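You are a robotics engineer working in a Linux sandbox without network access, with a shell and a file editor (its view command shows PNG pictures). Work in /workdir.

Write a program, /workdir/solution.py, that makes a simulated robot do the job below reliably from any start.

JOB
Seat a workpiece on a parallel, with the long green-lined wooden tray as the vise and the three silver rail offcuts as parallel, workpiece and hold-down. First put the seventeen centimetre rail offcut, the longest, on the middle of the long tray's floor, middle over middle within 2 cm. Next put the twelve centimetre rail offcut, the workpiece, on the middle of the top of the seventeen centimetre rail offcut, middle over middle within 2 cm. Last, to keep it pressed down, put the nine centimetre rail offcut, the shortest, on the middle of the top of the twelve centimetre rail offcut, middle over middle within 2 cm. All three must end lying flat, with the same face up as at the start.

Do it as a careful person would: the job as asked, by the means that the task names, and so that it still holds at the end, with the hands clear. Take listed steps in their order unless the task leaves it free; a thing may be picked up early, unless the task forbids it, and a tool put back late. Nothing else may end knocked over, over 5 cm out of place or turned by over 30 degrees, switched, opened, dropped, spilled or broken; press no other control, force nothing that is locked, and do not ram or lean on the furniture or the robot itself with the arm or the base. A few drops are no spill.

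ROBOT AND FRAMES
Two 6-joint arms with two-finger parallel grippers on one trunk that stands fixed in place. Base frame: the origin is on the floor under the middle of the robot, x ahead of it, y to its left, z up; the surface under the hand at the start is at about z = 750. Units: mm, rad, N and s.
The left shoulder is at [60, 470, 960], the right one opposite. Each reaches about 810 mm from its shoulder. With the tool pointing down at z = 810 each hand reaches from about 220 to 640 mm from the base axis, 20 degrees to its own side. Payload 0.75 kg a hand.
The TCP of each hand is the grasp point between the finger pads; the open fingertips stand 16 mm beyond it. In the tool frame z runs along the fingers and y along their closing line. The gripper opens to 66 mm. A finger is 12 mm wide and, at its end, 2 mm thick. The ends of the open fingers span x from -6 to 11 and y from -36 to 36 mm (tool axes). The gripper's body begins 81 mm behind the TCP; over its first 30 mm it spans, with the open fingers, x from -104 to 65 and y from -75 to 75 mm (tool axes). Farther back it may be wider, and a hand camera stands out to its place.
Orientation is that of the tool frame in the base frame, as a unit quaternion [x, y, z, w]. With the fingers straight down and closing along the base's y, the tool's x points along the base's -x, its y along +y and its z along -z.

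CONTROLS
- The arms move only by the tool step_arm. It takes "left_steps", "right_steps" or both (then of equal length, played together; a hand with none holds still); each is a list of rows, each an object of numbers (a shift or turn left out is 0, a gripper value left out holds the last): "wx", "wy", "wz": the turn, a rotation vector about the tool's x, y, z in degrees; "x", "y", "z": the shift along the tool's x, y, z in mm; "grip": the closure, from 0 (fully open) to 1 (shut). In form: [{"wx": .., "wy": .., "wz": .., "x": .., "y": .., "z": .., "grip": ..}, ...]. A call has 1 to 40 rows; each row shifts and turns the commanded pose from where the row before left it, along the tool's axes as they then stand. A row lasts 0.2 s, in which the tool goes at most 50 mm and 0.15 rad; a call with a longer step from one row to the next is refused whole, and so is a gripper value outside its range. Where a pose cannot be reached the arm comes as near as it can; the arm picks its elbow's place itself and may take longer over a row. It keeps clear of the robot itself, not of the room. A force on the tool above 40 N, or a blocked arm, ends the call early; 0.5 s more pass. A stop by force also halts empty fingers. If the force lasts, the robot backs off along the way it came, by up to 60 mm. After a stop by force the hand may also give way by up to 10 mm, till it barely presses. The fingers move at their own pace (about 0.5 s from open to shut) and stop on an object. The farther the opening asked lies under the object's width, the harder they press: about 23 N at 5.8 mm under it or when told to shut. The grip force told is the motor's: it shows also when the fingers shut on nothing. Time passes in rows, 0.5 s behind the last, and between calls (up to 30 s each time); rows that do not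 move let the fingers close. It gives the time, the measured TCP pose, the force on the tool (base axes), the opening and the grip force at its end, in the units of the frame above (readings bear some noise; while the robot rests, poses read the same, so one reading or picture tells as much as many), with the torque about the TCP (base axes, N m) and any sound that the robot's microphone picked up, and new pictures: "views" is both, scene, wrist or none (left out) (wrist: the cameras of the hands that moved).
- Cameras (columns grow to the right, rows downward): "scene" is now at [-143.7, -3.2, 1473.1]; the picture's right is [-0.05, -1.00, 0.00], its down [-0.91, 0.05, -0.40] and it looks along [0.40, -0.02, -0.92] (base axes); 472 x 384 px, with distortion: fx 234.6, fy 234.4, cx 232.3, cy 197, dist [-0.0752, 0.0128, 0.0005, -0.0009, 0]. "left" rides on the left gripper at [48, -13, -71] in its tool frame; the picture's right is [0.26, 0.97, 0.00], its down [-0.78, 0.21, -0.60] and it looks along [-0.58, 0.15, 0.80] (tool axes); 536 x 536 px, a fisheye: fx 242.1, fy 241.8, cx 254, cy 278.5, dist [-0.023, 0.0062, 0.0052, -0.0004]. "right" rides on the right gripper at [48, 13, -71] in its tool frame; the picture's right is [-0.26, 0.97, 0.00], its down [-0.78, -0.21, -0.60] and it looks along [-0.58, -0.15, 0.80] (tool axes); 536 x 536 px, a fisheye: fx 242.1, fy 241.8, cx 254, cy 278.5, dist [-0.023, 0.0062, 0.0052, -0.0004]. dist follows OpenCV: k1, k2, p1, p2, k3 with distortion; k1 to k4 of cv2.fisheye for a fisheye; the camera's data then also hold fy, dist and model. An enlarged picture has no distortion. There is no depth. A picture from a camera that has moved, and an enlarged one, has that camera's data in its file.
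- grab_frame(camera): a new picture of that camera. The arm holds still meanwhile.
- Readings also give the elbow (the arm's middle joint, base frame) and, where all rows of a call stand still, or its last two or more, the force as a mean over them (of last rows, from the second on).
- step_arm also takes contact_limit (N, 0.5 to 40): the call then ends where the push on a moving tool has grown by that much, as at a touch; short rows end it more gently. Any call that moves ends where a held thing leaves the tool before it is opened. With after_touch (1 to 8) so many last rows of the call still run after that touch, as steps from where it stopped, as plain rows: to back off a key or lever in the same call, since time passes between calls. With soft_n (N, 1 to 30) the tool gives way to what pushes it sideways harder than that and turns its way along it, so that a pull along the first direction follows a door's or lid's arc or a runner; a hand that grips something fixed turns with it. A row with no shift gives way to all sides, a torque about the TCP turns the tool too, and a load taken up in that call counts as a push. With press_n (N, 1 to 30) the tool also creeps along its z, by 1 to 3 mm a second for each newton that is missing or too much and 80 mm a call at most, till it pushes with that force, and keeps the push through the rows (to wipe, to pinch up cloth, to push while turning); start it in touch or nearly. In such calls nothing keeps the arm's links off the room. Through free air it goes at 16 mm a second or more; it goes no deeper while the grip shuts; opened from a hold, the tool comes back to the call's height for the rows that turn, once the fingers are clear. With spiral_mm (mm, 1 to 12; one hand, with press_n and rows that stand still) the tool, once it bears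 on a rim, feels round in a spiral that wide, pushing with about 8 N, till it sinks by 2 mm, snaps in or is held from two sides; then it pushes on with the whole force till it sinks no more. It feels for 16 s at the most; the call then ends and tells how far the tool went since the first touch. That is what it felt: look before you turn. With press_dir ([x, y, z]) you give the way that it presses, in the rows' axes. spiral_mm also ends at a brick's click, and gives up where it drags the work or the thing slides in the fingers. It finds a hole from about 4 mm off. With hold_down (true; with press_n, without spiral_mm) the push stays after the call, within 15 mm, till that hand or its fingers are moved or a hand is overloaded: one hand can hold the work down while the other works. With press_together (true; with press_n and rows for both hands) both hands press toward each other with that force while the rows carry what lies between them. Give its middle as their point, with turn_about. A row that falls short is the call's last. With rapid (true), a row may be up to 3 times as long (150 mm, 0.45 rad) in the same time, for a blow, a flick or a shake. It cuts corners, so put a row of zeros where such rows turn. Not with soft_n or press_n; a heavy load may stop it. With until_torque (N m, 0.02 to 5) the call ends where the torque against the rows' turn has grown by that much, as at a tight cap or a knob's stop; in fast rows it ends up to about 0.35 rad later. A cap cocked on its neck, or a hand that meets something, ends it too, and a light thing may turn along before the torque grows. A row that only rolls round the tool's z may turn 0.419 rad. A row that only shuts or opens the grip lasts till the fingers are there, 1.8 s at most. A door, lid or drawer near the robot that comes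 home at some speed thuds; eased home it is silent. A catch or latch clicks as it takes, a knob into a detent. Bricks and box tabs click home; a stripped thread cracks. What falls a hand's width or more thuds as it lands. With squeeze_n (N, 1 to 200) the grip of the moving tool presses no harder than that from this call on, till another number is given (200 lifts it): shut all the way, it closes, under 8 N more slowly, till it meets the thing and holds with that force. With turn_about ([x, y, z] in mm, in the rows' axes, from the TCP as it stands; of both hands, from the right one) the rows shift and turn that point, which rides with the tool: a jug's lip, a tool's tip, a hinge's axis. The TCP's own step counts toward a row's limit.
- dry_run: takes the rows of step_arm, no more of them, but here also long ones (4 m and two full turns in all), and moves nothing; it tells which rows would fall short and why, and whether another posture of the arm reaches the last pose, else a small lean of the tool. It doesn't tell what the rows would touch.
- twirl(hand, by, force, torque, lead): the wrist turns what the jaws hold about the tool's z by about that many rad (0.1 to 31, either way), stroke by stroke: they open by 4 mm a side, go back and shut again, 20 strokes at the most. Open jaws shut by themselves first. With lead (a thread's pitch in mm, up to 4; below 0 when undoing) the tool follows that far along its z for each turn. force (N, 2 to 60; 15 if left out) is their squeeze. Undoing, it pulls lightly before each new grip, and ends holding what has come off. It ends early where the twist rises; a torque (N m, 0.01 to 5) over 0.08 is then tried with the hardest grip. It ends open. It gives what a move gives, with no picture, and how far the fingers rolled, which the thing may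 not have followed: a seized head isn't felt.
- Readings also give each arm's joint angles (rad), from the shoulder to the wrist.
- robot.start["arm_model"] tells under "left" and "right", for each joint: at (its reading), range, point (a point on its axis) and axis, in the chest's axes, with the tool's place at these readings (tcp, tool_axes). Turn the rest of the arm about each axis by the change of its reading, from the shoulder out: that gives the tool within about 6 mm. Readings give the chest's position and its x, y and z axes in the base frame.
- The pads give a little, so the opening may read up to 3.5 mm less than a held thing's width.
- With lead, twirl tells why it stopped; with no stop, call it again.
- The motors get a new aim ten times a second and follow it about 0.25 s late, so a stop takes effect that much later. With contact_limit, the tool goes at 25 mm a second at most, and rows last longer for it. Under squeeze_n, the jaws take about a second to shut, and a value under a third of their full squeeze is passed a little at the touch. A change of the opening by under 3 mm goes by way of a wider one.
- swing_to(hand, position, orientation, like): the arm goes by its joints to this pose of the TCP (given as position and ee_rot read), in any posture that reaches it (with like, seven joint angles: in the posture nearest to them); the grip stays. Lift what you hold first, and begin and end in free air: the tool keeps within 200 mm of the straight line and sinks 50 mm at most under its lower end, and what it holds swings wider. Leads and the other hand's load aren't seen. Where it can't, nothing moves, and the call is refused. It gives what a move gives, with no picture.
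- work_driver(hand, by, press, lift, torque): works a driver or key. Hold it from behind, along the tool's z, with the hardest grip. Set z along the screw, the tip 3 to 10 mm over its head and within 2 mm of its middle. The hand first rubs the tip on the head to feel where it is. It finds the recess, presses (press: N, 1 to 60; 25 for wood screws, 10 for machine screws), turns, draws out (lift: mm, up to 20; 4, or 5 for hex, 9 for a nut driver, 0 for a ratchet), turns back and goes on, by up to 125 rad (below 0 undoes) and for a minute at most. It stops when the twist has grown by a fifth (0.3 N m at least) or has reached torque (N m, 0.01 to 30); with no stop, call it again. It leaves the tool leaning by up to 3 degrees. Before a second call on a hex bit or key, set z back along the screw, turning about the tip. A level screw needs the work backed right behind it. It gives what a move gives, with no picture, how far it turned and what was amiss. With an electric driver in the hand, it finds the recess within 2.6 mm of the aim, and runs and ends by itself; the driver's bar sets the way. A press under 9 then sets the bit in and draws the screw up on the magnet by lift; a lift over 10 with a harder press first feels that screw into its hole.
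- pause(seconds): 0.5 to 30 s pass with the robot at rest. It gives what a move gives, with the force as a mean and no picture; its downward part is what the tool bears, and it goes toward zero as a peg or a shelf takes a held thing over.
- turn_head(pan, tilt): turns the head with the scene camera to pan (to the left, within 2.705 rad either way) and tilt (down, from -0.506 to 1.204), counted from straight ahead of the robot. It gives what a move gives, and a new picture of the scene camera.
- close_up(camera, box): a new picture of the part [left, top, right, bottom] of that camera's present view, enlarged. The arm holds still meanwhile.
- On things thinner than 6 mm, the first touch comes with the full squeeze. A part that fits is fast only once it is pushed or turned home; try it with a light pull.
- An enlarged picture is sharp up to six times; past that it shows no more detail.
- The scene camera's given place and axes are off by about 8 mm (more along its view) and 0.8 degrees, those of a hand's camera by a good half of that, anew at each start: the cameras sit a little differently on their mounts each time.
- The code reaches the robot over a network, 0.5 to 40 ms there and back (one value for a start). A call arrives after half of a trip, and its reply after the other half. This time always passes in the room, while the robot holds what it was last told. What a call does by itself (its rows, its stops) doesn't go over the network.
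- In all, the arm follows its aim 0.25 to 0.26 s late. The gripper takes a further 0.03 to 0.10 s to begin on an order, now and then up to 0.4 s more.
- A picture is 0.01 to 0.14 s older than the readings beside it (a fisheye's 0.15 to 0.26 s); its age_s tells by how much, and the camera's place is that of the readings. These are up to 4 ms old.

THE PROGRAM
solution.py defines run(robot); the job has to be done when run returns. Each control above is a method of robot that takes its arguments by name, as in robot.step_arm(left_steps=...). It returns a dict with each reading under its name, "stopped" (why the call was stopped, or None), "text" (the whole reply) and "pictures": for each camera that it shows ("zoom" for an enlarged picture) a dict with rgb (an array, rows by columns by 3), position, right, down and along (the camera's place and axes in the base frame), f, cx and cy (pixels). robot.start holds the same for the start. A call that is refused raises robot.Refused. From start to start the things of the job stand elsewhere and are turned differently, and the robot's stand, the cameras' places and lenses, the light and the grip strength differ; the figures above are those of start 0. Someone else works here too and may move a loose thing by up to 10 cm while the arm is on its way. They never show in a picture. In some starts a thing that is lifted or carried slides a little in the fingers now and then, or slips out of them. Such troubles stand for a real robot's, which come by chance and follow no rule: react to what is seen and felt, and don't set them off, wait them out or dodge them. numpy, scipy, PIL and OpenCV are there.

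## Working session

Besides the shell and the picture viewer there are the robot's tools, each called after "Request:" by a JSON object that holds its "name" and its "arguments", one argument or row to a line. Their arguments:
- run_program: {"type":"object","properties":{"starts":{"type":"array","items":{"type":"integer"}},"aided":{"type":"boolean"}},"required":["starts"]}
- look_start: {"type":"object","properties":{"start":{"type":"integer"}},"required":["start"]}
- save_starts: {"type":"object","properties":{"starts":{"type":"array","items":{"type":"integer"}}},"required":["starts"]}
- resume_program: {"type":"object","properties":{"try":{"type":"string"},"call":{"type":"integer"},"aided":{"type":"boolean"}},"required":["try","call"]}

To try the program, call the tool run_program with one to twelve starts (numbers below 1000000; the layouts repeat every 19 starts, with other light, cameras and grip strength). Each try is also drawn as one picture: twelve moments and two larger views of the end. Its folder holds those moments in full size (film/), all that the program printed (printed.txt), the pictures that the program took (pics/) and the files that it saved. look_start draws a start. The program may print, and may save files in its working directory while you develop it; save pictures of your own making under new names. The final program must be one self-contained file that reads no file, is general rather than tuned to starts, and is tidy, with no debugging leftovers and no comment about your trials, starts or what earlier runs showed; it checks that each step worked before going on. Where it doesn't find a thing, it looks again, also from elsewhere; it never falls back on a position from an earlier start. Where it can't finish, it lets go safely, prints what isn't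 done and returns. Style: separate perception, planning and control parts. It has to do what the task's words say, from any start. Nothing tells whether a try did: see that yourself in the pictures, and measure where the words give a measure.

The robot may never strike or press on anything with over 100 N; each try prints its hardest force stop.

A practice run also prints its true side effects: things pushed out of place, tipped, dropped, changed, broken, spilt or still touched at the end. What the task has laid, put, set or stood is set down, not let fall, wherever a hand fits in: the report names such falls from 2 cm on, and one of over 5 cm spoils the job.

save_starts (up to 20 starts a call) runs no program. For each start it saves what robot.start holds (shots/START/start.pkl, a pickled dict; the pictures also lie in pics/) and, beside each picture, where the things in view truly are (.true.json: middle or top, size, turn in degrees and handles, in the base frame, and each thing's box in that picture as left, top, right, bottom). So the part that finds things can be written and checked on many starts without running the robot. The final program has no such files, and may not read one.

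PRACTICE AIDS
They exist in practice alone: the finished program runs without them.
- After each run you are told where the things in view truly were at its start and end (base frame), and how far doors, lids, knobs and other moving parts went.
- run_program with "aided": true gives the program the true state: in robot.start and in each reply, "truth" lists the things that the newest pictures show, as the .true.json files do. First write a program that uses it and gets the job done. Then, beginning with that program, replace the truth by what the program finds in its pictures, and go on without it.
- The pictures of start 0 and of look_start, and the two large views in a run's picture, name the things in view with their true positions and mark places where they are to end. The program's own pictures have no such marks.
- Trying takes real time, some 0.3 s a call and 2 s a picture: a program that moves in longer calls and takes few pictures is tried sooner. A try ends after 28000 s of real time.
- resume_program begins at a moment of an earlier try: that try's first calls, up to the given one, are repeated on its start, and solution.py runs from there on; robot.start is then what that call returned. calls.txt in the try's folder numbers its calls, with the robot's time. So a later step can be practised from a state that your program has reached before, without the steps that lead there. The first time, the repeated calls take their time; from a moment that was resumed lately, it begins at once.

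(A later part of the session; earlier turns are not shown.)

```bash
        for waypoint in path:
            moving = np.abs(waypoint - reached) > self.LEAST_MOVE
            way[moving] = np.sign(waypoint - reached)[moving]
            reached[moving] = waypoint[moving]
            lead = (self._terms(waypoint, way) * self.values).sum(axis=1)
            aim[moving] = (waypoint + lead)[moving]
            aims.append(aim.copy())
        return aims, way

    def learn(self, before, joints, aim, way):
        """A Kalman step with the lead that is left after a free move."""
        travel = np.abs(joints - before)[[SHOULDER, ELBOW]].max()
        drift = np.diag((np.array([0.008, 0.002]) * (travel + 0.12)) ** 2)
        for joint in np.flatnonzero(way):
            doubt, terms = self.doubt[joint] + drift, self._terms(joints, way)[joint]
            gain = doubt @ terms / (terms @ doubt @ terms + self.SCATTER[joint] ** 2)
            self.values[joint] += gain * (aim[joint] - joints[joint] - terms @ self.values[joint])
            self.values[joint, 1] = max(self.values[joint, 1], 0)
            self.doubt[joint] = doubt - np.outer(gain, terms @ doubt)


class Arm:
    """One soft arm. Its poses are those of the fingers, corrected by what its camera saw."""

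    def __init__(self, robot, side):
        self.robot, self.side = robot, side
        start = robot.start
        turn = Rotation.from_matrix(np.array(start["chest axes"]).T).as_rotvec()
        self.chain = Chain(start["arm_model"][side], make_pose(start["chest position"], turn))
        self.friction = Friction(self.chain)
        self.mount, self.tilt, self.rise = np.eye(4), np.eye(4), 0.0
        self.fingers_seen = False
        self.parked = False
        self.held = None            # the pose of a gripped rail, in the hand's frame
        self.way_back = []          # the hand's poses that put that rail back
        self._note(start)
        self.aim = self.joints

    def _note(self, reply):
        turn = Rotation.from_quat(reply[f"{self.side}_ee_rot"]).as_rotvec()
        self.reading = make_pose(reply[f"{self.side}_position"], turn)
        self.width = reply[f"{self.side}_width"]
        told = np.array(reply[f"{self.side}_joint angles"])[self.chain.live]
        solved = self.chain.solve(self.reading, told)
        self.joints = told if solved is None else solved

    @property
    def tool(self):
        pose = self.tilt @ self.reading
        pose[:3, 3] = self.reading[:3, 3] + (0, 0, self.rise)
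        return pose

    @property
    def hand(self):
        return self.tool @ self.mount

    @property
    def rail(self):
        return self.hand @ self.held

    def posture(self, hand, seed=None, room=0.03):
        """The joint angles that put the hand there, or None."""
        tool = hand @ inverse(self.mount)
        reading = self.tilt.T @ tool
        reading[:3, 3] = tool[:3, 3] - (0, 0, self.rise)
        joints = self.chain.solve(reading, self.chain.rest if seed is None else seed)
        return joints if self.chain.allows(joints, room) else None

    def _reach(self, hand, seed=None):
        joints = self.posture(hand, seed)
        if joints is None:
            raise Trouble(f"the {self.side} arm does not reach {np.round(hand[:3, 3])}")
        return joints

    def _straight(self, hand, pace):
        postures = [self.joints]
        for waypoint in straight_path(self.hand, hand, *pace):
            postures.append(self._reach(waypoint, postures[-1]))
        return postures[1:]

    def _swing(self, hand, step, turn_step):
        goal, way = self._reach(hand), np.linalg.norm(hand[:3, 3] - self.hand[:3, 3])
        count = 1 + int(max(way / step, np.abs(goal - self.joints).max() / turn_step))
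        return list(np.linspace(self.joints, goal, count + 1)[1:])

    def _rows(self, aims, step, turn_step):
        poses = [self.chain.pose(self.aim)]
        for aim in aims:
            poses += straight_path(poses[-1], self.chain.pose(aim), step, turn_step)
        rows = []
        for before, after in zip(poses, poses[1:]):
            change = inverse(before) @ after
            values = [*change[:3, 3], *np.degrees(turn_between(np.eye(4), change))]
            rows.append(dict(zip(("x", "y", "z", "wx", "wy", "wz"), map(float, values))))
        return rows

    def _play(self, rows, views="none"):
        for first in range(0, len(rows), 40):
            steps = {f"{self.side}_steps": rows[first:first + 40]}
            reply = self.robot.step_arm(views=views, **steps)
            self._note(reply)
            if reply["stopped"]:
                self.aim = self.joints
                raise Trouble(f"the {self.side} arm was stopped ({reply['stopped']})")
        return reply

    def _follow(self, path, free=True):
        """Leads the joints along a path. After a free move the friction is known better."""
        before, height = self.joints, self.reading[2, 3]
        aims, way = self.friction.aims(before, self.aim, path)
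        rows, self.aim, self.parked = self._rows(aims, 48, 0.145), aims[-1], False
        self._play(rows + STILL)
        wanted = self.chain.pose(path[-1])[2, 3]
        if free and wanted < min(height, self.reading[2, 3], SAFE_Z - 50) - 10:
            raise Trouble(f"something holds the {self.side} hand up")
        if free:
            self.friction.learn(before, self.joints, self.aim, way)

    def miss(self, hand):
        """How far the hand is from this pose; across the fingers counts most."""
        return np.linalg.norm(carry(inverse(hand), self.hand[:3, 3]) * (0.5, 1, 0.67))

    def move(self, hand, pace, tolerance):
        """Moves the hand straight to this pose and corrects what the soft joints leave."""
        for _ in range(3):
            self._follow(self._straight(hand, pace))
            if self.miss(hand) < tolerance:
                return
        if self.miss(hand) > tolerance + 6:
            raise Trouble(f"the {self.side} hand does not get to {np.round(hand[:3, 3])}")

    def bring(self, rail, pace, tolerance):
        """Moves the gripped rail to this pose."""
        self.move(rail @ inverse(self.held), pace, tolerance)

    def rise_by(self, height, pace=STEADY):
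        self._follow(self._straight(raised(self.hand, height), pace), free=False)

    def withdraw(self, z):
        if self.hand[2, 3] < z - 15:
            self.rise_by(z - self.hand[2, 3])

    def travel(self, hand):
        """Takes the empty hand up and over to a high pose, by its joints."""
        self.withdraw(SAFE_Z)
        self._follow(self._swing(hand, 35, 0.1))

    def park(self):
        """Takes the hand out of the way. An absolute move, so the aim is known exactly again."""
        if self.parked:
            return
        self.withdraw(SAFE_Z + 40)
        pose = make_pose(np.array(PARK) * (1, np.sign(self.chain.shoulder[1]), 1)) @ DOWN
        aim, like = self.chain.solve(pose, self.chain.rest), np.zeros(7)
        like[self.chain.live] = aim
        self._note(self.robot.swing_to(hand=self.side, position=pose[:3, 3].tolist(),
                                       orientation=[0, 1, 0, 0], like=like.tolist()))
        self.aim, self.parked = aim, True
        self.jaws(APPROACH_WIDTH)

    def keeps_clear(self, route):
        """Whether the robot lets the hand take this route, and go a little nearer and lower."""
        path = self._swing(route[0], 400, 1.0)
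        for hand in route[1:]:
            path.append(self.posture(make_pose((-3, 0, -4)) @ hand, path[-1]))
            if path[-1] is None:
                return False
        reply = self.robot.dry_run(**{f"{self.side}_steps": self._rows(path, 1000, 2)})
        return "fall short" not in reply["text"]

    def jaws(self, width):
        if abs(width - self.width) > 2:
            self._play([{"grip": 1 - width / JAW_MAX}, {}])

    def set_down(self, hand, width, depth=14):
        """Lowers the hand through this pose till the rail is borne, lets go and lifts off."""
        for height in np.arange(4, -depth - 1, -2.0):
            goal, before = raised(hand, height), self.hand[2, 3]
            self._follow(self._straight(goal, (4, 0.02)), free=False)
            sunk, left = before - self.hand[2, 3], self.hand[2, 3] - goal[2, 3]
            if sunk < 1 and left > (2.5 if height <= 0 else 6):
                break
        else:
            raise Trouble("nothing bears the rail where it should rest")
        self.jaws(width)
        self.held = None
        self.rise_by(30, SLOW)
        self.rise_by(40)

    def let_go(self):
        """Frees the hand. A rail that it still grips goes back to where it came from."""
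        if self.held is None:
            return
        self._play(STILL)
        if self.width > SIDE - 6:
            *above, grip = self.way_back
            self.rise_by(max(above[0][2, 3] - self.hand[2, 3], 0), SLOW)
            for hand in above:
                self.move(hand, STEADY, 3)
            self.set_down(grip, APPROACH_WIDTH, grip[2, 3] - TABLE_Z)
        self.held = None

    def look(self):
        """A view from the hand's camera, with the fingers masked."""
        view = View(self._play([{}], views="wrist")["pictures"][self.side])
        view.pose = self.tool @ inverse(self.reading) @ view.pose
        if not self.fingers_seen and self.held is None:
            fingers = see_fingers(view, self.tool, self.width)
            if fingers is not None:
                self.mount, self.fingers_seen = inverse(self.tool) @ fingers, True
        hide_fingers(view, self.hand, self.width)
        return view

    def true_up(self, view, tray):
        """Corrects the hand and its view so that the tray, as seen, stands level at its height."""
        to_tool = inverse(self.tool)
        self.tilt = make_pose(turn=turn_between(tray, levelled(tray))) @ self.tilt
        self.rise += FLOOR_Z - (self.tool @ to_tool @ tray)[2, 3]
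        view.pose = self.tool @ to_tool @ view.pose
        return levelled(self.tool @ to_tool @ tray)


class Job:
    """What is known of the bench, and the steps that build the stack."""

    def __init__(self, robot):
        self.robot = robot
        self.arms = [Arm(robot, "left"), Arm(robot, "right")]
        self.tray = None
        self.tray_seen_by = None    # each arm sees it a few mm elsewhere
        self.level = 0              # how many rails are seated
        self.seats = [make_pose((0, 0, HALF))]      # by level, in the tray's frame
        self.stack_in_doubt = False
        self.loose = {}             # the other rails' poses, by length
        self.spots = []             # free places on the table, in the tray's frame

    @property
    def done(self):
        return self.level == len(LENGTHS)

    @property
    def length(self):
        """The length of the rail that is due."""
        return LENGTHS[self.level]

    def tops(self):
        """The heights at which the top of the rail that is due may lie."""
        return [TABLE_Z + SIDE + 2] + [FLOOR_Z + SIDE * (n + 2) for n in range(self.level)]

    def park(self):
        for arm in self.arms:
            arm.park()

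    def look_at(self, point, z, arm=None):
        """Takes a hand, the nearest if none is named, to where it sees this point, and looks."""
        arm = arm or min(self.arms, key=lambda arm: np.linalg.norm(arm.chain.shoulder[:2] - point))
        for other in self.arms:
            if other is not arm:
                other.park()
        arm.travel(vantage(arm.chain.shoulder, point, z))
        return arm, arm.look()

    # -- finding things

    def survey(self):
        """Finds the tray and the loose rails with the head, and what is missing with the hands."""
        self.park()
        self.tray, self.tray_seen_by, self.loose, self.spots = None, None, {}, []
        whole = View(self.robot.turn_head(pan=0.0, tilt=0.95)["pictures"]["scene"])
        views = []
        for x, y in HEAD_TILES:
            corners = whole.project(grid((x - 240, x + 240), (y - 240, y + 240), [TABLE_Z]))
            corners = np.clip(corners, 0, whole.light.shape[::-1])
            box = [int(value) for value in (*corners.min(axis=0), *corners.max(axis=0))]
            views.append(View(self.robot.close_up(camera="scene", box=box)["pictures"]["zoom"]))
            self.scan(views[-1], (x, y), 260, self.tops()[:1])
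        if self.tray is not None:
            self.spots = [spot for spot in spots_around_tray() if any(
                is_bare(view, raised(self.tray @ spot, -HALF), self.length / 2 + 12, SPOT_GAP - 12)
                for view in views)]
        for point in LOOKOUTS:
            if self.tray is None or self.length not in self.loose:
                self.scan(self.look_at(point, 960)[1], point, 200, self.tops())
        if self.tray is None:
            raise Trouble("the tray is nowhere to be seen")
        if self.length not in self.loose:
            self.stack_in_doubt = True
            raise Trouble(f"the {self.length} mm rail is nowhere to be seen")

    def scan(self, view, middle, reach, tops):
        if self.tray is None:
            self.tray = find_tray(view, middle, reach, (10, (4 if view.fisheye else 0.3) * DEG))
        missing = [length for length in LENGTHS[self.level:] if length not in self.loose]
        for length, pose in find_rails(view, middle, reach, tops, missing).items():
            self.loose[length] = at_height(pose, TABLE_Z + HALF)

    def see_tray(self, arm, view, close=False):
        """Finds the tray in a hand's view, and corrects the hand by it."""
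        slack = (3, 0.7 * DEG) if close else (8, 3 * DEG)
        tray = fit_tray(view, self.tray, slack, (10, 6, 3, 2), needs_end=not close)
        if tray is None and not close:
            tray = find_tray(view, self.tray[:2, 3], 240, slack)
        if tray is None:
            self.tray = None
            raise Trouble("the tray is not where it was")
        self.tray, self.tray_seen_by = aligned(arm.true_up(view, tray), self.tray), arm

    def see_held(self, arm):
        """Measures how the rail sits in the fingers. Gives the view, with the rail masked."""
        view = arm.look()
        rail = track_rail(view, arm.rail, self.length, HELD)
        if rail is None:
            raise Trouble("the rail does not sit in the fingers as it should")
        arm.held = inverse(arm.hand) @ rail
        hide_rail(view, rail, self.length)
        return view

    def see_loose(self, plan):
        """Finds the rail that is due around the plan's start, from one height or another."""
        for height in (LOOK_HEIGHT, LOOK_HEIGHT - 30):
            plan.arm.travel(plan.grasp(height))
            found = find_rails(plan.arm.look(), plan.start[:2, 3], 170, self.tops(), [self.length])
            if found:
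                return aligned(resting(found[self.length]), plan.start)
        raise Trouble("the rail is not where it was")

    def follow_rail(self, plan):
        """Looks again at the rail under the hand."""
        rail = track_rail(plan.arm.look(), plan.start, self.length, LYING)
        if rail is None:
            raise Trouble("the rail is no longer under the hand")
        plan.start = resting(rail)

    def check_seat(self, view, level):
        """Whether the view shows the rail of this level seated; it then tops the stack."""
        seat = self.tray @ self.seats[level]
        rail = track_rail(view, seat, LENGTHS[level], STACKED)
        if rail is None or not is_seated(rail, seat):
            return False
        above = at_height(inverse(self.tray) @ rail, self.seats[level][2, 3] + SIDE)
        self.seats[level + 1:level + 2] = [above]
        self.level, self.stack_in_doubt = level + 1, False
        return True

    def review_stack(self):
        """Looks how much of the stack stands."""
        arm, view = self.look_at(self.tray[:2, 3], 910)
        self.see_tray(arm, view)
        self.stack_in_doubt = False
        levels = range(min(len(self.seats), len(LENGTHS)))
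        if any(self.check_seat(view, level) for level in reversed(levels)):
            return
        due = find_rails(view, self.tray[:2, 3], 170, self.tops()[1:], [self.length])
        if due and due[self.length][2, 3] > FLOOR_Z + SIDE:
            self.loose[self.length] = resting(due[self.length])
        else:
            self.level = 0

    # -- the steps

    def advance(self):
        """One round of work: on the rail that is due, or on what a setback left unclear."""
        for arm in self.arms:
            arm.let_go()
        if self.tray is None:
            self.survey()
        if self.stack_in_doubt:
            self.review_stack()
            return
        if self.length not in self.loose:
            self.survey()
        plan, spot = self.choose_plan()
        if self.tray_seen_by is not plan.arm:
            self.see_tray(*self.look_at(self.tray[:2, 3], 910, plan.arm))
        plan = self.pick(plan)
        if spot is None:
            self.put_on_stack(plan)
        else:
            self.put_aside(plan, spot)

    def choose_plan(self):
        """Plans the way of the rail that is due: to its seat, or to a spot for the other arm."""
        def start_and_goal():
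            start = self.loose[self.length]
            return (at_height(start, max(start[2, 3], TABLE_Z + HALF)),
                    self.tray @ self.seats[self.level])

        self.park()
        plan = plan_transfer(self.arms, *start_and_goal(), self.is_clear)
        if plan is not None:
            return plan, None
        self.survey()
        self.park()
        start, goal = start_and_goal()
        spots = [self.tray @ spot for spot in self.spots]
        plan = plan_relay(self.arms, start, spots, goal, self.is_clear)
        if plan is None:
            raise Trouble("no arm can take the rail to its seat")
        return plan, inverse(self.tray) @ plan.goal

    @staticmethod
    def is_clear(plan):
        return plan.arm.keeps_clear(plan.route())

    def pick(self, plan):
        """Grips and lifts the rail that is due. Gives the plan, fitted to where the rail lay."""
        arm = plan.arm
        del self.loose[self.length]
        start = self.see_loose(plan)
        plan = least_lean(replace(plan, start=start), self.is_clear)
        if plan is None:
            self.loose[self.length] = start
            raise Trouble("the rail lies so that it needs another grasp")
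        for height, tolerance in ((50, 8.0), (27, 2.0)):
            for _ in range(4):
                arm.move(plan.grasp(height), STEADY, 0.75 * tolerance)
                self.follow_rail(plan)
                if arm.miss(plan.grasp(height)) < tolerance:
                    break
        arm.move(plan.grasp(), SLOW, 2.0)
        self.follow_rail(plan)
        if arm.miss(plan.grasp()) > 4.5:
            raise Trouble("the fingers are not around the rail's middle")
        arm.jaws(0)
        if abs(arm.width - SIDE) > 4:
            width = arm.width
            arm.jaws(APPROACH_WIDTH)
            raise Trouble(f"the fingers shut to {width:.0f} mm, which is not the rail")
        arm.held = inverse(arm.hand) @ plan.start
        if plan.lean:
            arm.held = plan.held() @ make_pose((0, 0, -4))
        lifted = at_height(plan.start, plan.carry_height())
        arm.way_back = [lifted @ inverse(arm.held), raised(arm.hand, 20), arm.hand]
        self.stack_in_doubt = True
        arm.rise_by(20, SLOW)
        arm.bring(lifted, STEADY, 5)
        self.see_held(arm)
        return plan

    def put_on_stack(self, plan):
        arm, seat = plan.arm, self.seats[self.level]

        def goal():
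            return aligned(self.tray @ seat, plan.goal)

        arm.bring(replace(plan, goal=goal()).short_of_goal(), STEADY, 6)
        self.see_tray(arm, self.see_held(arm))
        arm.bring(at_height(goal(), plan.carry_height()), STEADY, 4)
        for _ in range(5):
            arm.bring(raised(goal(), HOVER_GAP), SLOW, 1.5)
            view = self.see_held(arm)
            self.see_tray(arm, view, close=True)
            if misalignment(arm.rail, goal()) < 2:
                break
        if misalignment(arm.rail, goal()) > 4:
            raise Trouble("the rail does not come to rest over its seat")
        if self.level and is_missing(view, raised(goal(), -SIDE), LENGTHS[self.level - 1]):
            raise Trouble("the rail below has left its seat")
        arm.set_down(goal() @ inverse(arm.held), RELEASE_WIDTH)
        view = arm.look()
        self.see_tray(arm, view)
        if not self.check_seat(view, self.level):
            raise Trouble(f"the {self.length} mm rail is not on its seat")

    def put_aside(self, plan, spot):
        arm = plan.arm
        arm.bring(at_height(aligned(self.tray @ spot, plan.goal), plan.carry_height()), STEADY, 5)
        self.see_tray(arm, self.see_held(arm))
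        goal = aligned(self.tray @ spot, plan.goal)
        arm.bring(at_height(goal, plan.carry_height()), STEADY, 4)
        arm.bring(raised(goal, HOVER_GAP), SLOW, 2)
        arm.set_down(goal @ inverse(arm.held), APPROACH_WIDTH)
        self.loose[self.length], self.stack_in_doubt = goal, False

    def leave(self):
        for arm in self.arms:
            arm.let_go()
        self.park()


def run(robot):
    job = Job(robot)

    def attempt(step):
        try:
            step()
        except (Trouble, robot.Refused) as trouble:
            print(f"Setback: {trouble}.")
            return False
        return True

    for _ in range(MOST_ROUNDS):
        if not job.done:
            attempt(job.advance)
    if not any(attempt(job.leave) for _ in range(3)):
        print("Not done: the hands could not be taken clear.")
    for length in LENGTHS[job.level:]:
        print(f"Not done: the {length} mm rail is not seated.")
    if job.done:
        print("Done: the three rails are stacked in the middle of the tray.")
EOF
python - <<'EOF'
s=open('/workdir/dev/harness.py').read()
s=s.replace("held=play is HELD_PLAY","held=play is HELD").replace("{'H' if play is HELD_PLAY else 'L'}","{'H' if play is HELD else 'L' if play is LYING else 'S'}")
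s=s.replace("def _a_tray(r, view, guess, *a):","def _a_tray(r, view, guess, *a, **k):")
s=s.replace('''_wrap(Job, "see_held", lambda r, job, arm, view:''','''_wrap(Job, "see_held", lambda r, job, arm:''')
s=s.replace('''_wrap(_G, "fit_rail", lambda r, *a, **k: _S.__setitem__("fit", r))''','''_wrap(_G, "fit_edges", lambda r, *a, **k: _S.__setitem__("fit", r))''')
s=s.replace('''if r is None or not view.fisheye: _p(f"  #{view.no} tray", _f(r), _tr("capture"))''','''_S["ts"] = " ".join(f"{n[0:2]}{_S['fit'].support[n]:.2f}/{_S['fit'].shown[n]:.2f}" for n in ("side", "end"))
    if r is None or not view.fisheye: _p(f"  #{view.no} tray", _f(r), _S["ts"], _tr("capture"))''')
s=s.replace('''f"rise {arm.rise:.1f}", _tr''','''f"rise {arm.rise:.1f}", _S["ts"], _tr''')
s=s.replace('''_wrap(_G, "see_fingers"''','''def _a_miss(r, view, rail, length):
    _use(view, "track", guess=rail, length=length, held=False, result=None if r else rail, fit=_S["fit"].pose, stub=True)
    _p(f"  #{view.no} stub {length} missing {r}", "d", (inverse(rail) @ _S["fit"].pose)[:3, 3], _sup(), f"len {_S['fit'].shown['side'] * length:.0f}")
_wrap(_G, "is_missing", _a_miss)
_wrap(_G, "see_fingers"''')
open('/workdir/dev/harness.py','w').write(s)
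EOF
sed -i 's/,25\*DEG,lambda/,lambda/g' t6.py t8.py
./build.sh harness; cd ..; python - <<'EOF'
import sys; sys.path.insert(0,'dev')
from show import *
for run in ('009_start0','009_start4','008_start0'):
    L=load(run)
    for i,e in enumerate(L):
        tr=[u for u in e['uses'] if u['kind']=='tray']
        tk=[u for u in e['uses'] if u['kind']=='track']
        if tr and tk and e['picture'].get('model')=='fisheye':
            u=tr[0];v=view_of(e,u)
            if tk[0]['held']:
                r=fit_tray(v,u['guess'],(3,.7*DEG),(10,6,3,2),needs_end=False)
                msg=''
                L0=tk[0]['length']
                if r is not None and L0<170:
                    lv=LENGTHS.index(L0)
                    low=r@make_pose((0,0,HALF+SIDE*(lv-1)))
                    msg=[(d,bool(is_missing(v,low@make_pose(d),LENGTHS[lv-1]))) for d in ((0,0,0),(0,4,0),(0,-7,0),(0,10,0),(0,16,0),(0,0,-25),(0,0,25))]
                print(run,i,'held',L0,'tray',None if r is None else r[:3,3],msg)
            else:
                u=tk[0];v=view_of(e,u);r=track_rail(v,u['guess'],u['length'],STACKED)
                print(run,i,'seat',u['length'],None if r is None else (inverse(u['guess'])@r)[:3,3])
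EOF
```

```text
1318 solution.py
009_start0 19 held 170 tray [371.2 -53.  755.6] 
009_start0 20 held 170 tray [372.2 -51.9 755.1] 
009_start0 21 held 170 tray [372.7 -52.5 755. ] 
009_start0 22 seat 170 [ 0.3  0.1 -0.3]
009_start0 30 held 120 tray [371.6 -52.2 754.8] [((0, 0, 0), False), ((0, 4, 0), False), ((0, -7, 0), True), ((0, 10, 0), True), ((0, 16, 0), True), ((0, 0, -25), True), ((0, 0, 25), True)]
009_start0 31 seat 120 [ 0.8  0.1 -0.3]
009_start0 42 held 120 tray [372.6 -52.5 754.7] [((0, 0, 0), False), ((0, 4, 0), False), ((0, -7, 0), True), ((0, 10, 0), True), ((0, 16, 0), True), ((0, 0, -25), False), ((0, 0, 25), True)]
009_start0 43 held 120 tray [372.1 -52.1 754.8] [((0, 0, 0), False), ((0, 4, 0), False), ((0, -7, 0), True), ((0, 10, 0), True), ((0, 16, 0), True), ((0, 0, -25), True), ((0, 0, 25), True)]
009_start0 44 seat 120 [ 0.8  0.5 -0.2]
009_start0 52 held 90 tray [373.  -53.5 756.6] [((0, 0, 0), False), ((0, 4, 0), True), ((0, -7, 0), True), ((0, 10, 0), True), ((0, 16, 0), True), ((0, 0, -25), False), ((0, 0, 25), True)]
009_start0 53 held 90 tray [374.3 -53.5 754.9] [((0, 0, 0), False), ((0, 4, 0), False), ((0, -7, 0), True), ((0, 10, 0), True), ((0, 16, 0), True), ((0, 0, -25), True), ((0, 0, 25), True)]
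009_start0 64 held 90 tray None 
009_start4 14 held 170 tray [376.2 -50.  755.2] 
009_start4 15 held 170 tray [376.3 -50.7 755. ] 
009_start4 16 held 170 tray [376.2 -50.8 755.2] 
009_start4 17 seat 170 [ 3.4 -0.9 -0. ]
009_start4 24 held 120 tray [376.6 -50.3 755.5] [((0, 0, 0), False), ((0, 4, 0), True), ((0, -7, 0), True), ((0, 10, 0), True), ((0, 16, 0), True), ((0, 0, -25), True), ((0, 0, 25), True)]
009_start4 25 held 120 tray [376.8 -50.3 755.1] [((0, 0, 0), False), ((0, 4, 0), False), ((0, -7, 0), True), ((0, 10, 0), True), ((0, 16, 0), True), ((0, 0, -25), False), ((0, 0, 25), True)]
009_start4 26 seat 120 [ 0.4  0.  -0.1]
009_start4 47 held 120 tray [376.9 -61.3 754.4] [((0, 0, 0), True), ((0, 4, 0), True), ((0, -7, 0), True), ((0, 10, 0), True), ((0, 16, 0), True), ((0, 0, -25), False), ((0, 0, 25), True)]
009_start4 48 held 120 tray [376.8 -50.2 755.3] [((0, 0, 0), False), ((0, 4, 0), True), ((0, -7, 0), True), ((0, 10, 0), True), ((0, 16, 0), True), ((0, 0, -25), True), ((0, 0, 25), True)]
008_start0 10 held 170 tray [371.6 -54.1 755. ] 
008_start0 11 held 170 tray [371.9 -53.5 756.7] 
008_start0 12 held 170 tray [371.1 -53.9 754.9] 
008_start0 13 seat 170 [ 1.8  1.2 -0.2]
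008_start0 19 held 120 tray [371. -55. 755.] [((0, 0, 0), False), ((0, 4, 0), False), ((0, -7, 0), True), ((0, 10, 0), True), ((0, 16, 0), False), ((0, 0, -25), True), ((0, 0, 25), True)]
008_start0 44 held 120 tray [366.7 -62.9 737.8] [((0, 0, 0), True), ((0, 4, 0), True), ((0, -7, 0), True), ((0, 10, 0), True), ((0, 16, 0), True), ((0, 0, -25), True), ((0, 0, 25), True)]
008_start0 54 held 170 tray None 
008_start0 55 held 170 tray None 
008_start0 56 held 170 tray [372.9 -55.5 755. ] 
008_start0 57 held 170 tray [373.3 -52.5 754.2] 
008_start0 58 held 170 tray [372.6 -53.  755.1] 
008_start0 59 seat 170 [ 1.7 -1.1 -0.3]
008_start0 66 held 120 tray [371.9 -54.6 755.7] [((0, 0, 0), False), ((0, 4, 0), True), ((0, -7, 0), False), ((0, 10, 0), True), ((0, 16, 0), False), ((0, 0, -25), True), ((0, 0, 25), True)]
008_start0 100 held 120 tray [373.3 -61.2 740.5] [((0, 0, 0), True), ((0, 4, 0), True), ((0, -7, 0), True), ((0, 10, 0), True), ((0, 16, 0), True), ((0, 0, -25), True), ((0, 0, 25), False)]
008_start0 111 held 170 tray None 
008_start0 112 held 170 tray [387.7 -55.1 755. ] 
008_start0 113 held 170 tray [380.3 -56.  756.5] 
008_start0 114 held 170 tray [379.9 -49.4 756.2] 
008_start0 115 held 170 tray None 
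008_start0 116 held 170 tray [384.7  -1.1 750.3] 
008_start0 130 held 170 tray [374.9 -38.7 755. ] 
```

Request:
{"name": "run_program", "arguments": {
  "starts": [0,16,2],
  "aided": true
}}

```text
start 0: the program ran to its end; ended at 278 s after 178 calls; force stops 1, the hardest at 40 N; side effects: none; picture: runs/011_start0/film.png
truly, at the start (base frame, mm): seventeen centimetre rail offcut middle [246.0, 83.0, 763.0], turned 0.0 degrees; capture tray top [373.0, -53.0, 755.0], turned 3.0 degrees; twelve centimetre rail offcut middle [285.0, -267.0, 763.0], turned -90.0 degrees; nine centimetre rail offcut middle [333.0, 343.0, 763.0], turned -90.0 degrees; capture tray middle [373.0, -53.0, 758.0], turned 3.0 degrees; eraser middle [515.0, -135.0, 756.0], turned -15.0 degrees; clock minutes button middle [521.0, -209.0, 771.0], slid to -0.0 (shut 0.0, open 3.0); clock start button middle [521.0, -248.0, 771.0], slid to -0.0 (shut 0.0, open 3.0); score card middle [560.0, -40.0, 750.0], turned -86.0 degrees; clock rocker middle [569.0, -270.0, 813.0], turned to -6.0 degrees (shut -6.0, open 6.0); clock reset button middle [521.0, -287.0, 771.0], slid to -0.0 (shut 0.0, open 3.0); chess clock middle [563.0, -270.0, 779.0], turned -90.0 degrees; clock power switch middle [521.0, -335.0, 772.0], slid to 14.0 (shut 0.0, open 14.0); pencil middle [635.0, -40.0, 754.0], turned -96.0 degrees; battery lid middle [610.0, -270.0, 778.0], turned to -0.0 degrees (shut 0.0, open 88.0); sponge middle [550.0, 265.0, 766.0]
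truly, at the end (base frame, mm): seventeen centimetre rail offcut middle [374.0, -51.0, 768.0], turned 175.0 degrees; capture tray top [373.0, -53.0, 755.0], turned 3.0 degrees; twelve centimetre rail offcut middle [373.0, -50.0, 793.0], turned 3.0 degrees; nine centimetre rail offcut middle [334.0, 344.0, 763.0], turned -91.0 degrees; weighing tray middle [430.0, 420.0, 758.0], turned -90.0 degrees; clock power switch middle [521.0, -335.0, 772.0], slid to 14.0 (shut 0.0, open 14.0); clock rocker middle [569.0, -270.0, 813.0], turned to -6.0 degrees (shut -6.0, open 6.0); kitchen scale tare button middle [564.0, 365.0, 769.0], slid to -0.0 (shut 0.0, open 2.0); sponge middle [550.0, 265.0, 766.0]; chess clock middle [563.0, -270.0, 779.0], turned -90.0 degrees; black king middle [608.0, -563.0, 834.0], turned -96.0 degrees; battery lid middle [610.0, -270.0, 778.0], turned to -0.0 degrees (shut 0.0, open 88.0); eraser middle [515.0, -135.0, 756.0], turned -15.0 degrees; black pawn middle [663.0, -512.0, 813.0], turned -90.0 degrees; kitchen scale middle [650.0, 420.0, 759.0], turned -90.0 degrees; capture tray middle [373.0, -53.0, 758.0], turned 3.0 degrees
truly, parts that move: clock minutes button slides from 0 (shut) to 3 (open) mm: -0 at the start, -0 to -0 on the way, -0 at the end; clock start button slides from 0 (shut) to 3 (open) mm: -0 at the start, -0 to -0 on the way, -0 at the end; clock rocker turns from -6 (shut) to 6 (open) degrees: -6 at the start, -6 to -6 on the way, -6 at the end; clock reset button slides from 0 (shut) to 3 (open) mm: -0 at the start, -0 to -0 on the way, -0 at the end; clock power switch slides from 0 (shut) to 14 (open) mm: 14 at the start, 14 to 14 on the way, 14 at the end; battery lid turns from 0 (shut) to 88 (open) degrees: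 -0 at the start, -0 to -0 on the way, -0 at the end; battery lid catch slides from 0 (shut) to 9 (open) mm: 0 at the start, 0 to 0 on the way, 0 at the end; kitchen scale tare button slides from 0 (shut) to 2 (open) mm: -0 at the start, -0 to -0 on the way, -0 at the end
Setback: the right arm was stopped (stopped in row 12 (right hand): the held thing left the tool; the commanded pose is now the measured one).
Setback: the left arm was stopped (stopped in row 4 (left hand): the force on the tool passed its limit at 40 N (the readings are from after the stop); the commanded pose is now the measured one).
Setback: the left arm does not reach [373. -55. 846.].
Not done: the 90 mm rail is not seated.
170r0 170r0 120r0 90l5 90l5 calls 178 pics 52 t 278 real 501

start 16: the program ran to its end; ended at 249 s after 2324 calls; force stops 0; side effects: none; picture: runs/011_start16/film.png
truly, at the start (base frame, mm): seventeen centimetre rail offcut middle [206.0, -70.0, 763.0], turned 0.0 degrees; capture tray top [330.0, -50.0, 755.0], turned 0.0 degrees; twelve centimetre rail offcut middle [283.0, -377.0, 763.0], turned -90.0 degrees; nine centimetre rail offcut middle [382.0, 171.0, 763.0], turned -90.0 degrees; clock rocker middle [519.0, -320.0, 813.0], turned to -6.0 degrees (shut -6.0, open 6.0); clock reset button middle [471.0, -337.0, 771.0], slid to -0.0 (shut 0.0, open 3.0); clock start button middle [471.0, -298.0, 771.0], slid to -0.0 (shut 0.0, open 3.0); clock power switch middle [471.0, -385.0, 772.0], slid to 14.0 (shut 0.0, open 14.0); clock minutes button middle [471.0, -259.0, 771.0], slid to -0.0 (shut 0.0, open 3.0); chess clock middle [513.0, -320.0, 779.0], turned -90.0 degrees; battery lid middle [560.0, -320.0, 778.0], turned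 to -0.0 degrees (shut 0.0, open 88.0); battery lid catch middle [566.0, -358.0, 781.0], slid to 0.0 (shut 0.0, open 9.0); capture tray middle [330.0, -50.0, 758.0], turned 0.0 degrees; eraser middle [465.0, -185.0, 756.0], turned -15.0 degrees; score card middle [510.0, -90.0, 750.0], turned -86.0 degrees; black pawn middle [613.0, -562.0, 813.0], turned -90.0 degrees
truly, at the end (base frame, mm): seventeen centimetre rail offcut middle [206.0, -70.0, 763.0], turned 0.0 degrees; capture tray top [330.0, -50.0, 755.0], turned 0.0 degrees; twelve centimetre rail offcut middle [283.0, -377.0, 763.0], turned -90.0 degrees; nine centimetre rail offcut middle [382.0, 171.0, 763.0], turned -90.0 degrees; weighing tray middle [380.0, 370.0, 758.0], turned -90.0 degrees; clock rocker middle [519.0, -320.0, 813.0], turned to -6.0 degrees (shut -6.0, open 6.0); chess clock middle [513.0, -320.0, 779.0], turned -90.0 degrees; kitchen scale tare button middle [514.0, 315.0, 769.0], slid to -0.0 (shut 0.0, open 2.0); battery lid middle [560.0, -320.0, 778.0], turned to -0.0 degrees (shut 0.0, open 88.0); sponge middle [500.0, 215.0, 766.0]; eraser middle [465.0, -185.0, 756.0], turned -15.0 degrees; black king middle [558.0, -613.0, 834.0], turned -96.0 degrees; kitchen scale middle [600.0, 370.0, 759.0], turned -90.0 degrees; black pawn middle [613.0, -562.0, 813.0], turned -90.0 degrees; capture tray middle [330.0, -50.0, 758.0], turned 0.0 degrees
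truly, parts that move: clock rocker turns from -6 (shut) to 6 (open) degrees: -6 at the start, -6 to -6 on the way, -6 at the end; clock reset button slides from 0 (shut) to 3 (open) mm: -0 at the start, -0 to -0 on the way, -0 at the end; clock start button slides from 0 (shut) to 3 (open) mm: -0 at the start, -0 to -0 on the way, -0 at the end; clock power switch slides from 0 (shut) to 14 (open) mm: 14 at the start, 14 to 14 on the way, 14 at the end; clock minutes button slides from 0 (shut) to 3 (open) mm: -0 at the start, -0 to -0 on the way, -0 at the end; battery lid turns from 0 (shut) to 88 (open) degrees: -0 at the start, -0 to -0 on the way, -0 at the end; battery lid catch slides from 0 (shut) to 9 (open) mm: 0 at the start, 0 to 0 on the way, 0 at the end; kitchen scale tare button slides from 0 (shut) to 2 (open) mm: -0 at the start, -0 to -0 on the way, -0 at the end
Setback: no arm can take the rail to its seat.
Setback: no arm can take the rail to its seat.
Setback: no arm can take the rail to its seat.
Setback: no arm can take the rail to its seat.
Setback: no arm can take the rail to its seat.
Setback: no arm can take the rail to its seat.
Setback: no arm can take the rail to its seat.
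Setback: no arm can take the rail to its seat.
Not done: the 170 mm rail is not seated.
Not done: the 120 mm rail is not seated.
Not done: the 90 mm rail is not seated.
 calls 2324 pics 53 t 240 real 1515

start 2: the program ran to its end; ended at 57 s after 41 calls; force stops 0; side effects: none; picture: runs/011_start2/film.png
truly, at the start (base frame, mm): seventeen centimetre rail offcut middle [323.0, -74.0, 763.0], turned 0.0 degrees; capture tray top [491.0, -25.0, 755.0], turned -2.0 degrees; twelve centimetre rail offcut middle [404.0, -244.0, 763.0], turned -90.0 degrees; nine centimetre rail offcut middle [432.0, 181.0, 763.0], turned -90.0 degrees; clock rocker middle [619.0, -320.0, 813.0], turned to -6.0 degrees (shut -6.0, open 6.0); clock start button middle [571.0, -298.0, 771.0], slid to -0.0 (shut 0.0, open 3.0); clock reset button middle [571.0, -337.0, 771.0], slid to -0.0 (shut 0.0, open 3.0); clock minutes button middle [571.0, -259.0, 771.0], slid to -0.0 (shut 0.0, open 3.0); clock power switch middle [571.0, -385.0, 772.0], slid to 14.0 (shut 0.0, open 14.0); chess clock middle [613.0, -320.0, 779.0], turned -90.0 degrees; eraser middle [565.0, -185.0, 756.0], turned -15.0 degrees; battery lid middle [660.0, -320.0, 778.0], turned to -0.0 degrees (shut 0.0, open 88.0); battery lid catch middle [666.0, -358.0, 781.0], slid to 0.0 (shut 0.0, open 9.0); capture tray middle [491.0, -25.0, 758.0], turned -2.0 degrees; score card middle [610.0, -90.0, 750.0], turned -86.0 degrees; sponge middle [600.0, 215.0, 766.0]
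truly, at the end (base frame, mm): seventeen centimetre rail offcut middle [490.0, -31.0, 768.0], turned -1.0 degrees; capture tray top [491.0, -25.0, 755.0], turned -2.0 degrees; twelve centimetre rail offcut middle [404.0, -244.0, 763.0], turned -90.0 degrees; nine centimetre rail offcut middle [432.0, 181.0, 763.0], turned -90.0 degrees; capture tray middle [491.0, -25.0, 758.0], turned -2.0 degrees; score card middle [610.0, -90.0, 750.0], turned -86.0 degrees; eraser middle [565.0, -185.0, 756.0], turned -15.0 degrees; pencil middle [685.0, -90.0, 754.0], turned -96.0 degrees; rubber stamp middle [720.0, 40.0, 789.0], turned -80.0 degrees; sponge middle [600.0, 215.0, 766.0]; ink pad lid middle [789.0, 45.0, 769.0], turned to -0.0 degrees (shut 0.0, open 130.0); ink pad middle [789.0, 45.0, 757.0], turned -90.0 degrees; clock rocker middle [619.0, -320.0, 813.0], turned to -6.0 degrees (shut -6.0, open 6.0); weighing tray middle [480.0, 370.0, 758.0], turned -90.0 degrees; chess clock middle [613.0, -320.0, 779.0], turned -90.0 degrees; clock reset button middle [571.0, -337.0, 771.0], slid to -0.0 (shut 0.0, open 3.0)
truly, parts that move: clock rocker turns from -6 (shut) to 6 (open) degrees: -6 at the start, -6 to -6 on the way, -6 at the end; clock start button slides from 0 (shut) to 3 (open) mm: -0 at the start, -0 to -0 on the way, -0 at the end; clock reset button slides from 0 (shut) to 3 (open) mm: -0 at the start, -0 to -0 on the way, -0 at the end; clock minutes button slides from 0 (shut) to 3 (open) mm: -0 at the start, -0 to -0 on the way, -0 at the end; clock power switch slides from 0 (shut) to 14 (open) mm: 14 at the start, 14 to 14 on the way, 14 at the end; battery lid turns from 0 (shut) to 88 (open) degrees: -0 at the start, -0 to -0 on the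 way, -0 at the end; battery lid catch slides from 0 (shut) to 9 (open) mm: 0 at the start, 0 to 0 on the way, 0 at the end; kitchen scale tare button slides from 0 (shut) to 2 (open) mm: -0 at the start, -0 to -0 on the way, -0 at the end
Setback: the right arm does not reach [492. -22. 908.].
Setback: the right arm does not reach [492. -22. 908.].
Setback: the right arm does not reach [492. -22. 908.].
Setback: the right arm does not reach [492. -22. 908.].
Setback: the right arm does not reach [492. -22. 908.].
Setback: the right arm does not reach [492. -22. 908.].
Setback: the right arm does not reach [492. -22. 908.].
Setback: the right arm does not reach [492. -22. 908.].
Setback: the right arm does not reach [492. -22. 908.].
Setback: the right arm does not reach [492. -22. 908.].
Not done: the hands could not be taken clear.
Not done: the 120 mm rail is not seated.
Not done: the 90 mm rail is not seated.
170r10 calls 41 pics 14 t 57 real 82
```

```bash
cd /workdir; cut -c1-175 runs/011_start0/trace.txt | sed -n 1,400p | awk '/PRINT/{for(i=NR-7;i<NR;i++)print a[i]; print; print "--"} {a[NR]=$0}'
```

```text
  #8 trackL 170 [245.6  82.4 764.1] h89.0 p0.1 d [ 0.1 -0.8 -0.1] si0.99/1.0 sl1.00/1.0 fr1.00/1.0 ba1.00/0.5 true [246.0, 83.0, 763.0] 0.0
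   c22 r jaws 0 -> 24.9 at [244.   85.5 772.3]
   c23 t30 r at [243.7  85.7 792.2] err [-0.3  0.2  0. ] dq [ 0  5 -9  2  8 -3] fr [-28  22  -8   7] w24.9 feel
   c24 t31 r at [244.   85.8 814.1] err [0.  0.3 1.4] dq [-1  1 -7  3  7 -4] fr [-28  23  -7   6] w24.9 
  #9 trackH 170 [244.3  82.9 805.9] h89.2 p0.1 d [ 0.1  1.3 -0.2] si0.90/0.6 sl1.00/1.0 fr1.00/0.8 ba1.00/0.5 true [245.0, 84.0, 805.0] 0.0
     held [ 3.  -0.3  8.4] h0.4 p0.2
   STOPPED step_arm stopped in row 12 (right hand): the held thing left the tool; the commanded pose is now the measured one
PRINT Setback: the right arm was stopped (stopped in row 12 (right hand): the held thing left the tool; the commanded pose is now the measured one).
--
     held [ 2.7 -0.4  8.8] h0.1 p-3.1
   c117 t170 l at [368.2 -17.9 852.2] err [ 0.1 -0.1  3.8] dq [-1 -9  4  2 -1 -3] fr [-35  23  -6   5] w24.6 
  #38 trackH 90 [368.5 -15.2 843.3] h-87.5 p-0.5 d [-0.8  0.7 -0.1] si1.00/0.5 sl0.98/1.0 fr1.00/0.8 ba1.00/1.0 true [366.0, -15.0, 843.0] 4.0
     held [3.5 0.3 8.8] h0.2 p-3.9
  #38 tray [374.5 -52.1 755. ] h92.5 p0.0 tilt [1.2 0.3] rise -1.7 si1.00/0.47 en1.00/0.50 true [373.0, -53.0, 758.0] 3.0
   c119 t172 l at [373.9 -52.9 849. ] err [ 0.1 -0.4  0.5] dq [  2   6 -14  -4   8   2] fr [-38  23   0   4] w24.6 
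   STOPPED step_arm stopped in row 4 (left hand): the force on the tool passed its limit at 40 N (the readings are from after the stop); the commanded pose is now the measured
PRINT Setback: the left arm was stopped (stopped in row 4 (left hand): the force on the tool passed its limit at 40 N (the readings are from after the stop); the commanded pos
--
   c158 t238 l at [331.2 339.1 841.6] err [ 1.8 -0.6 -0.7] dq [ 1  7 -7 -2  1  2] fr [-24  22  -5   7] w24.8 
  #49 trackH 90 [335.8 339.  828.8] h179.1 p0.3 d [-0.2 -0.7 -4.7] si0.78/0.5 sl0.88/1.0 fr0.00/0.6 ba1.00/1.0 true [335.0, 344.0, 831.0] -91.0
     held [ 5.5 -0.1 12.6] h-0.1 p-4.7
   c160 t244 l at [364.9 -21.4 849.3] err [-2.4 -0.9 -3.3] dq [ 3  5  2  4 -3 -4] fr [-28  21  -6   7] w24.8 
  #50 trackH 90 [365.2 -17.2 837.6] h-88.0 p2.3 d [0.2 0.6 1.3] si1.00/0.5 sl1.00/1.0 fr1.00/0.8 ba1.00/1.0 true [363.0, -17.0, 837.0] 3.0
     held [ 5.2  0.5 11.4] h0.4 p-2.3
  #50 tray [373.4 -52.7 755. ] h92.5 p0.0 tilt [0.8 0.8] rise -0.5 si1.00/0.56 en1.00/0.50 true [373.0, -53.0, 758.0] 3.0
PRINT Setback: the left arm does not reach [373. -55. 846.].
--
   c174 t269 l at [334.3 335.7 925.7] err [ 0.3 -2.4  0.7] dq [ 7  0 -3  1 -2  4] fr [-27  23  -2   8] w39.7 feel
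   c175 l jaws 40.0 -> 39.7 at [ 297.3  403.3 1017.5]
   c176 t276 r at [374.2 -54.2 913.2] err [ 0.7 -1.5  3.2] dq [-1 -5 -2 -4  7  1] fr [-23  22  -9   6] w39.8 
  #51 tray [372.3 -53.  755. ] h92.3 p0.0 tilt [-2.3 -2.7] rise 1.2 si1.00/1.00 en1.00/0.58 true [373.0, -53.0, 758.0] 3.0
  #51 trackS 90 None d None si0.29/1.0 sl0.98/1.0 fr0.25/0.5 ba0.88/1.0 true [334.0, 344.0, 763.0] -91.0
  #51 trackS 120 [372.6 -50.4 792.4] h92.4 p-0.0 d [ 0.9 -0.  -0.1] si1.00/0.9 sl0.98/0.8 fr0.00/0.0 ba1.00/1.0 true [373.0, -50.0, 793.0] 3.0
   c178 r jaws 40.0 -> 39.8 at [ 304.5 -398.7 1020.8]
PRINT Not done: the 90 mm rail is not seated.
--
```

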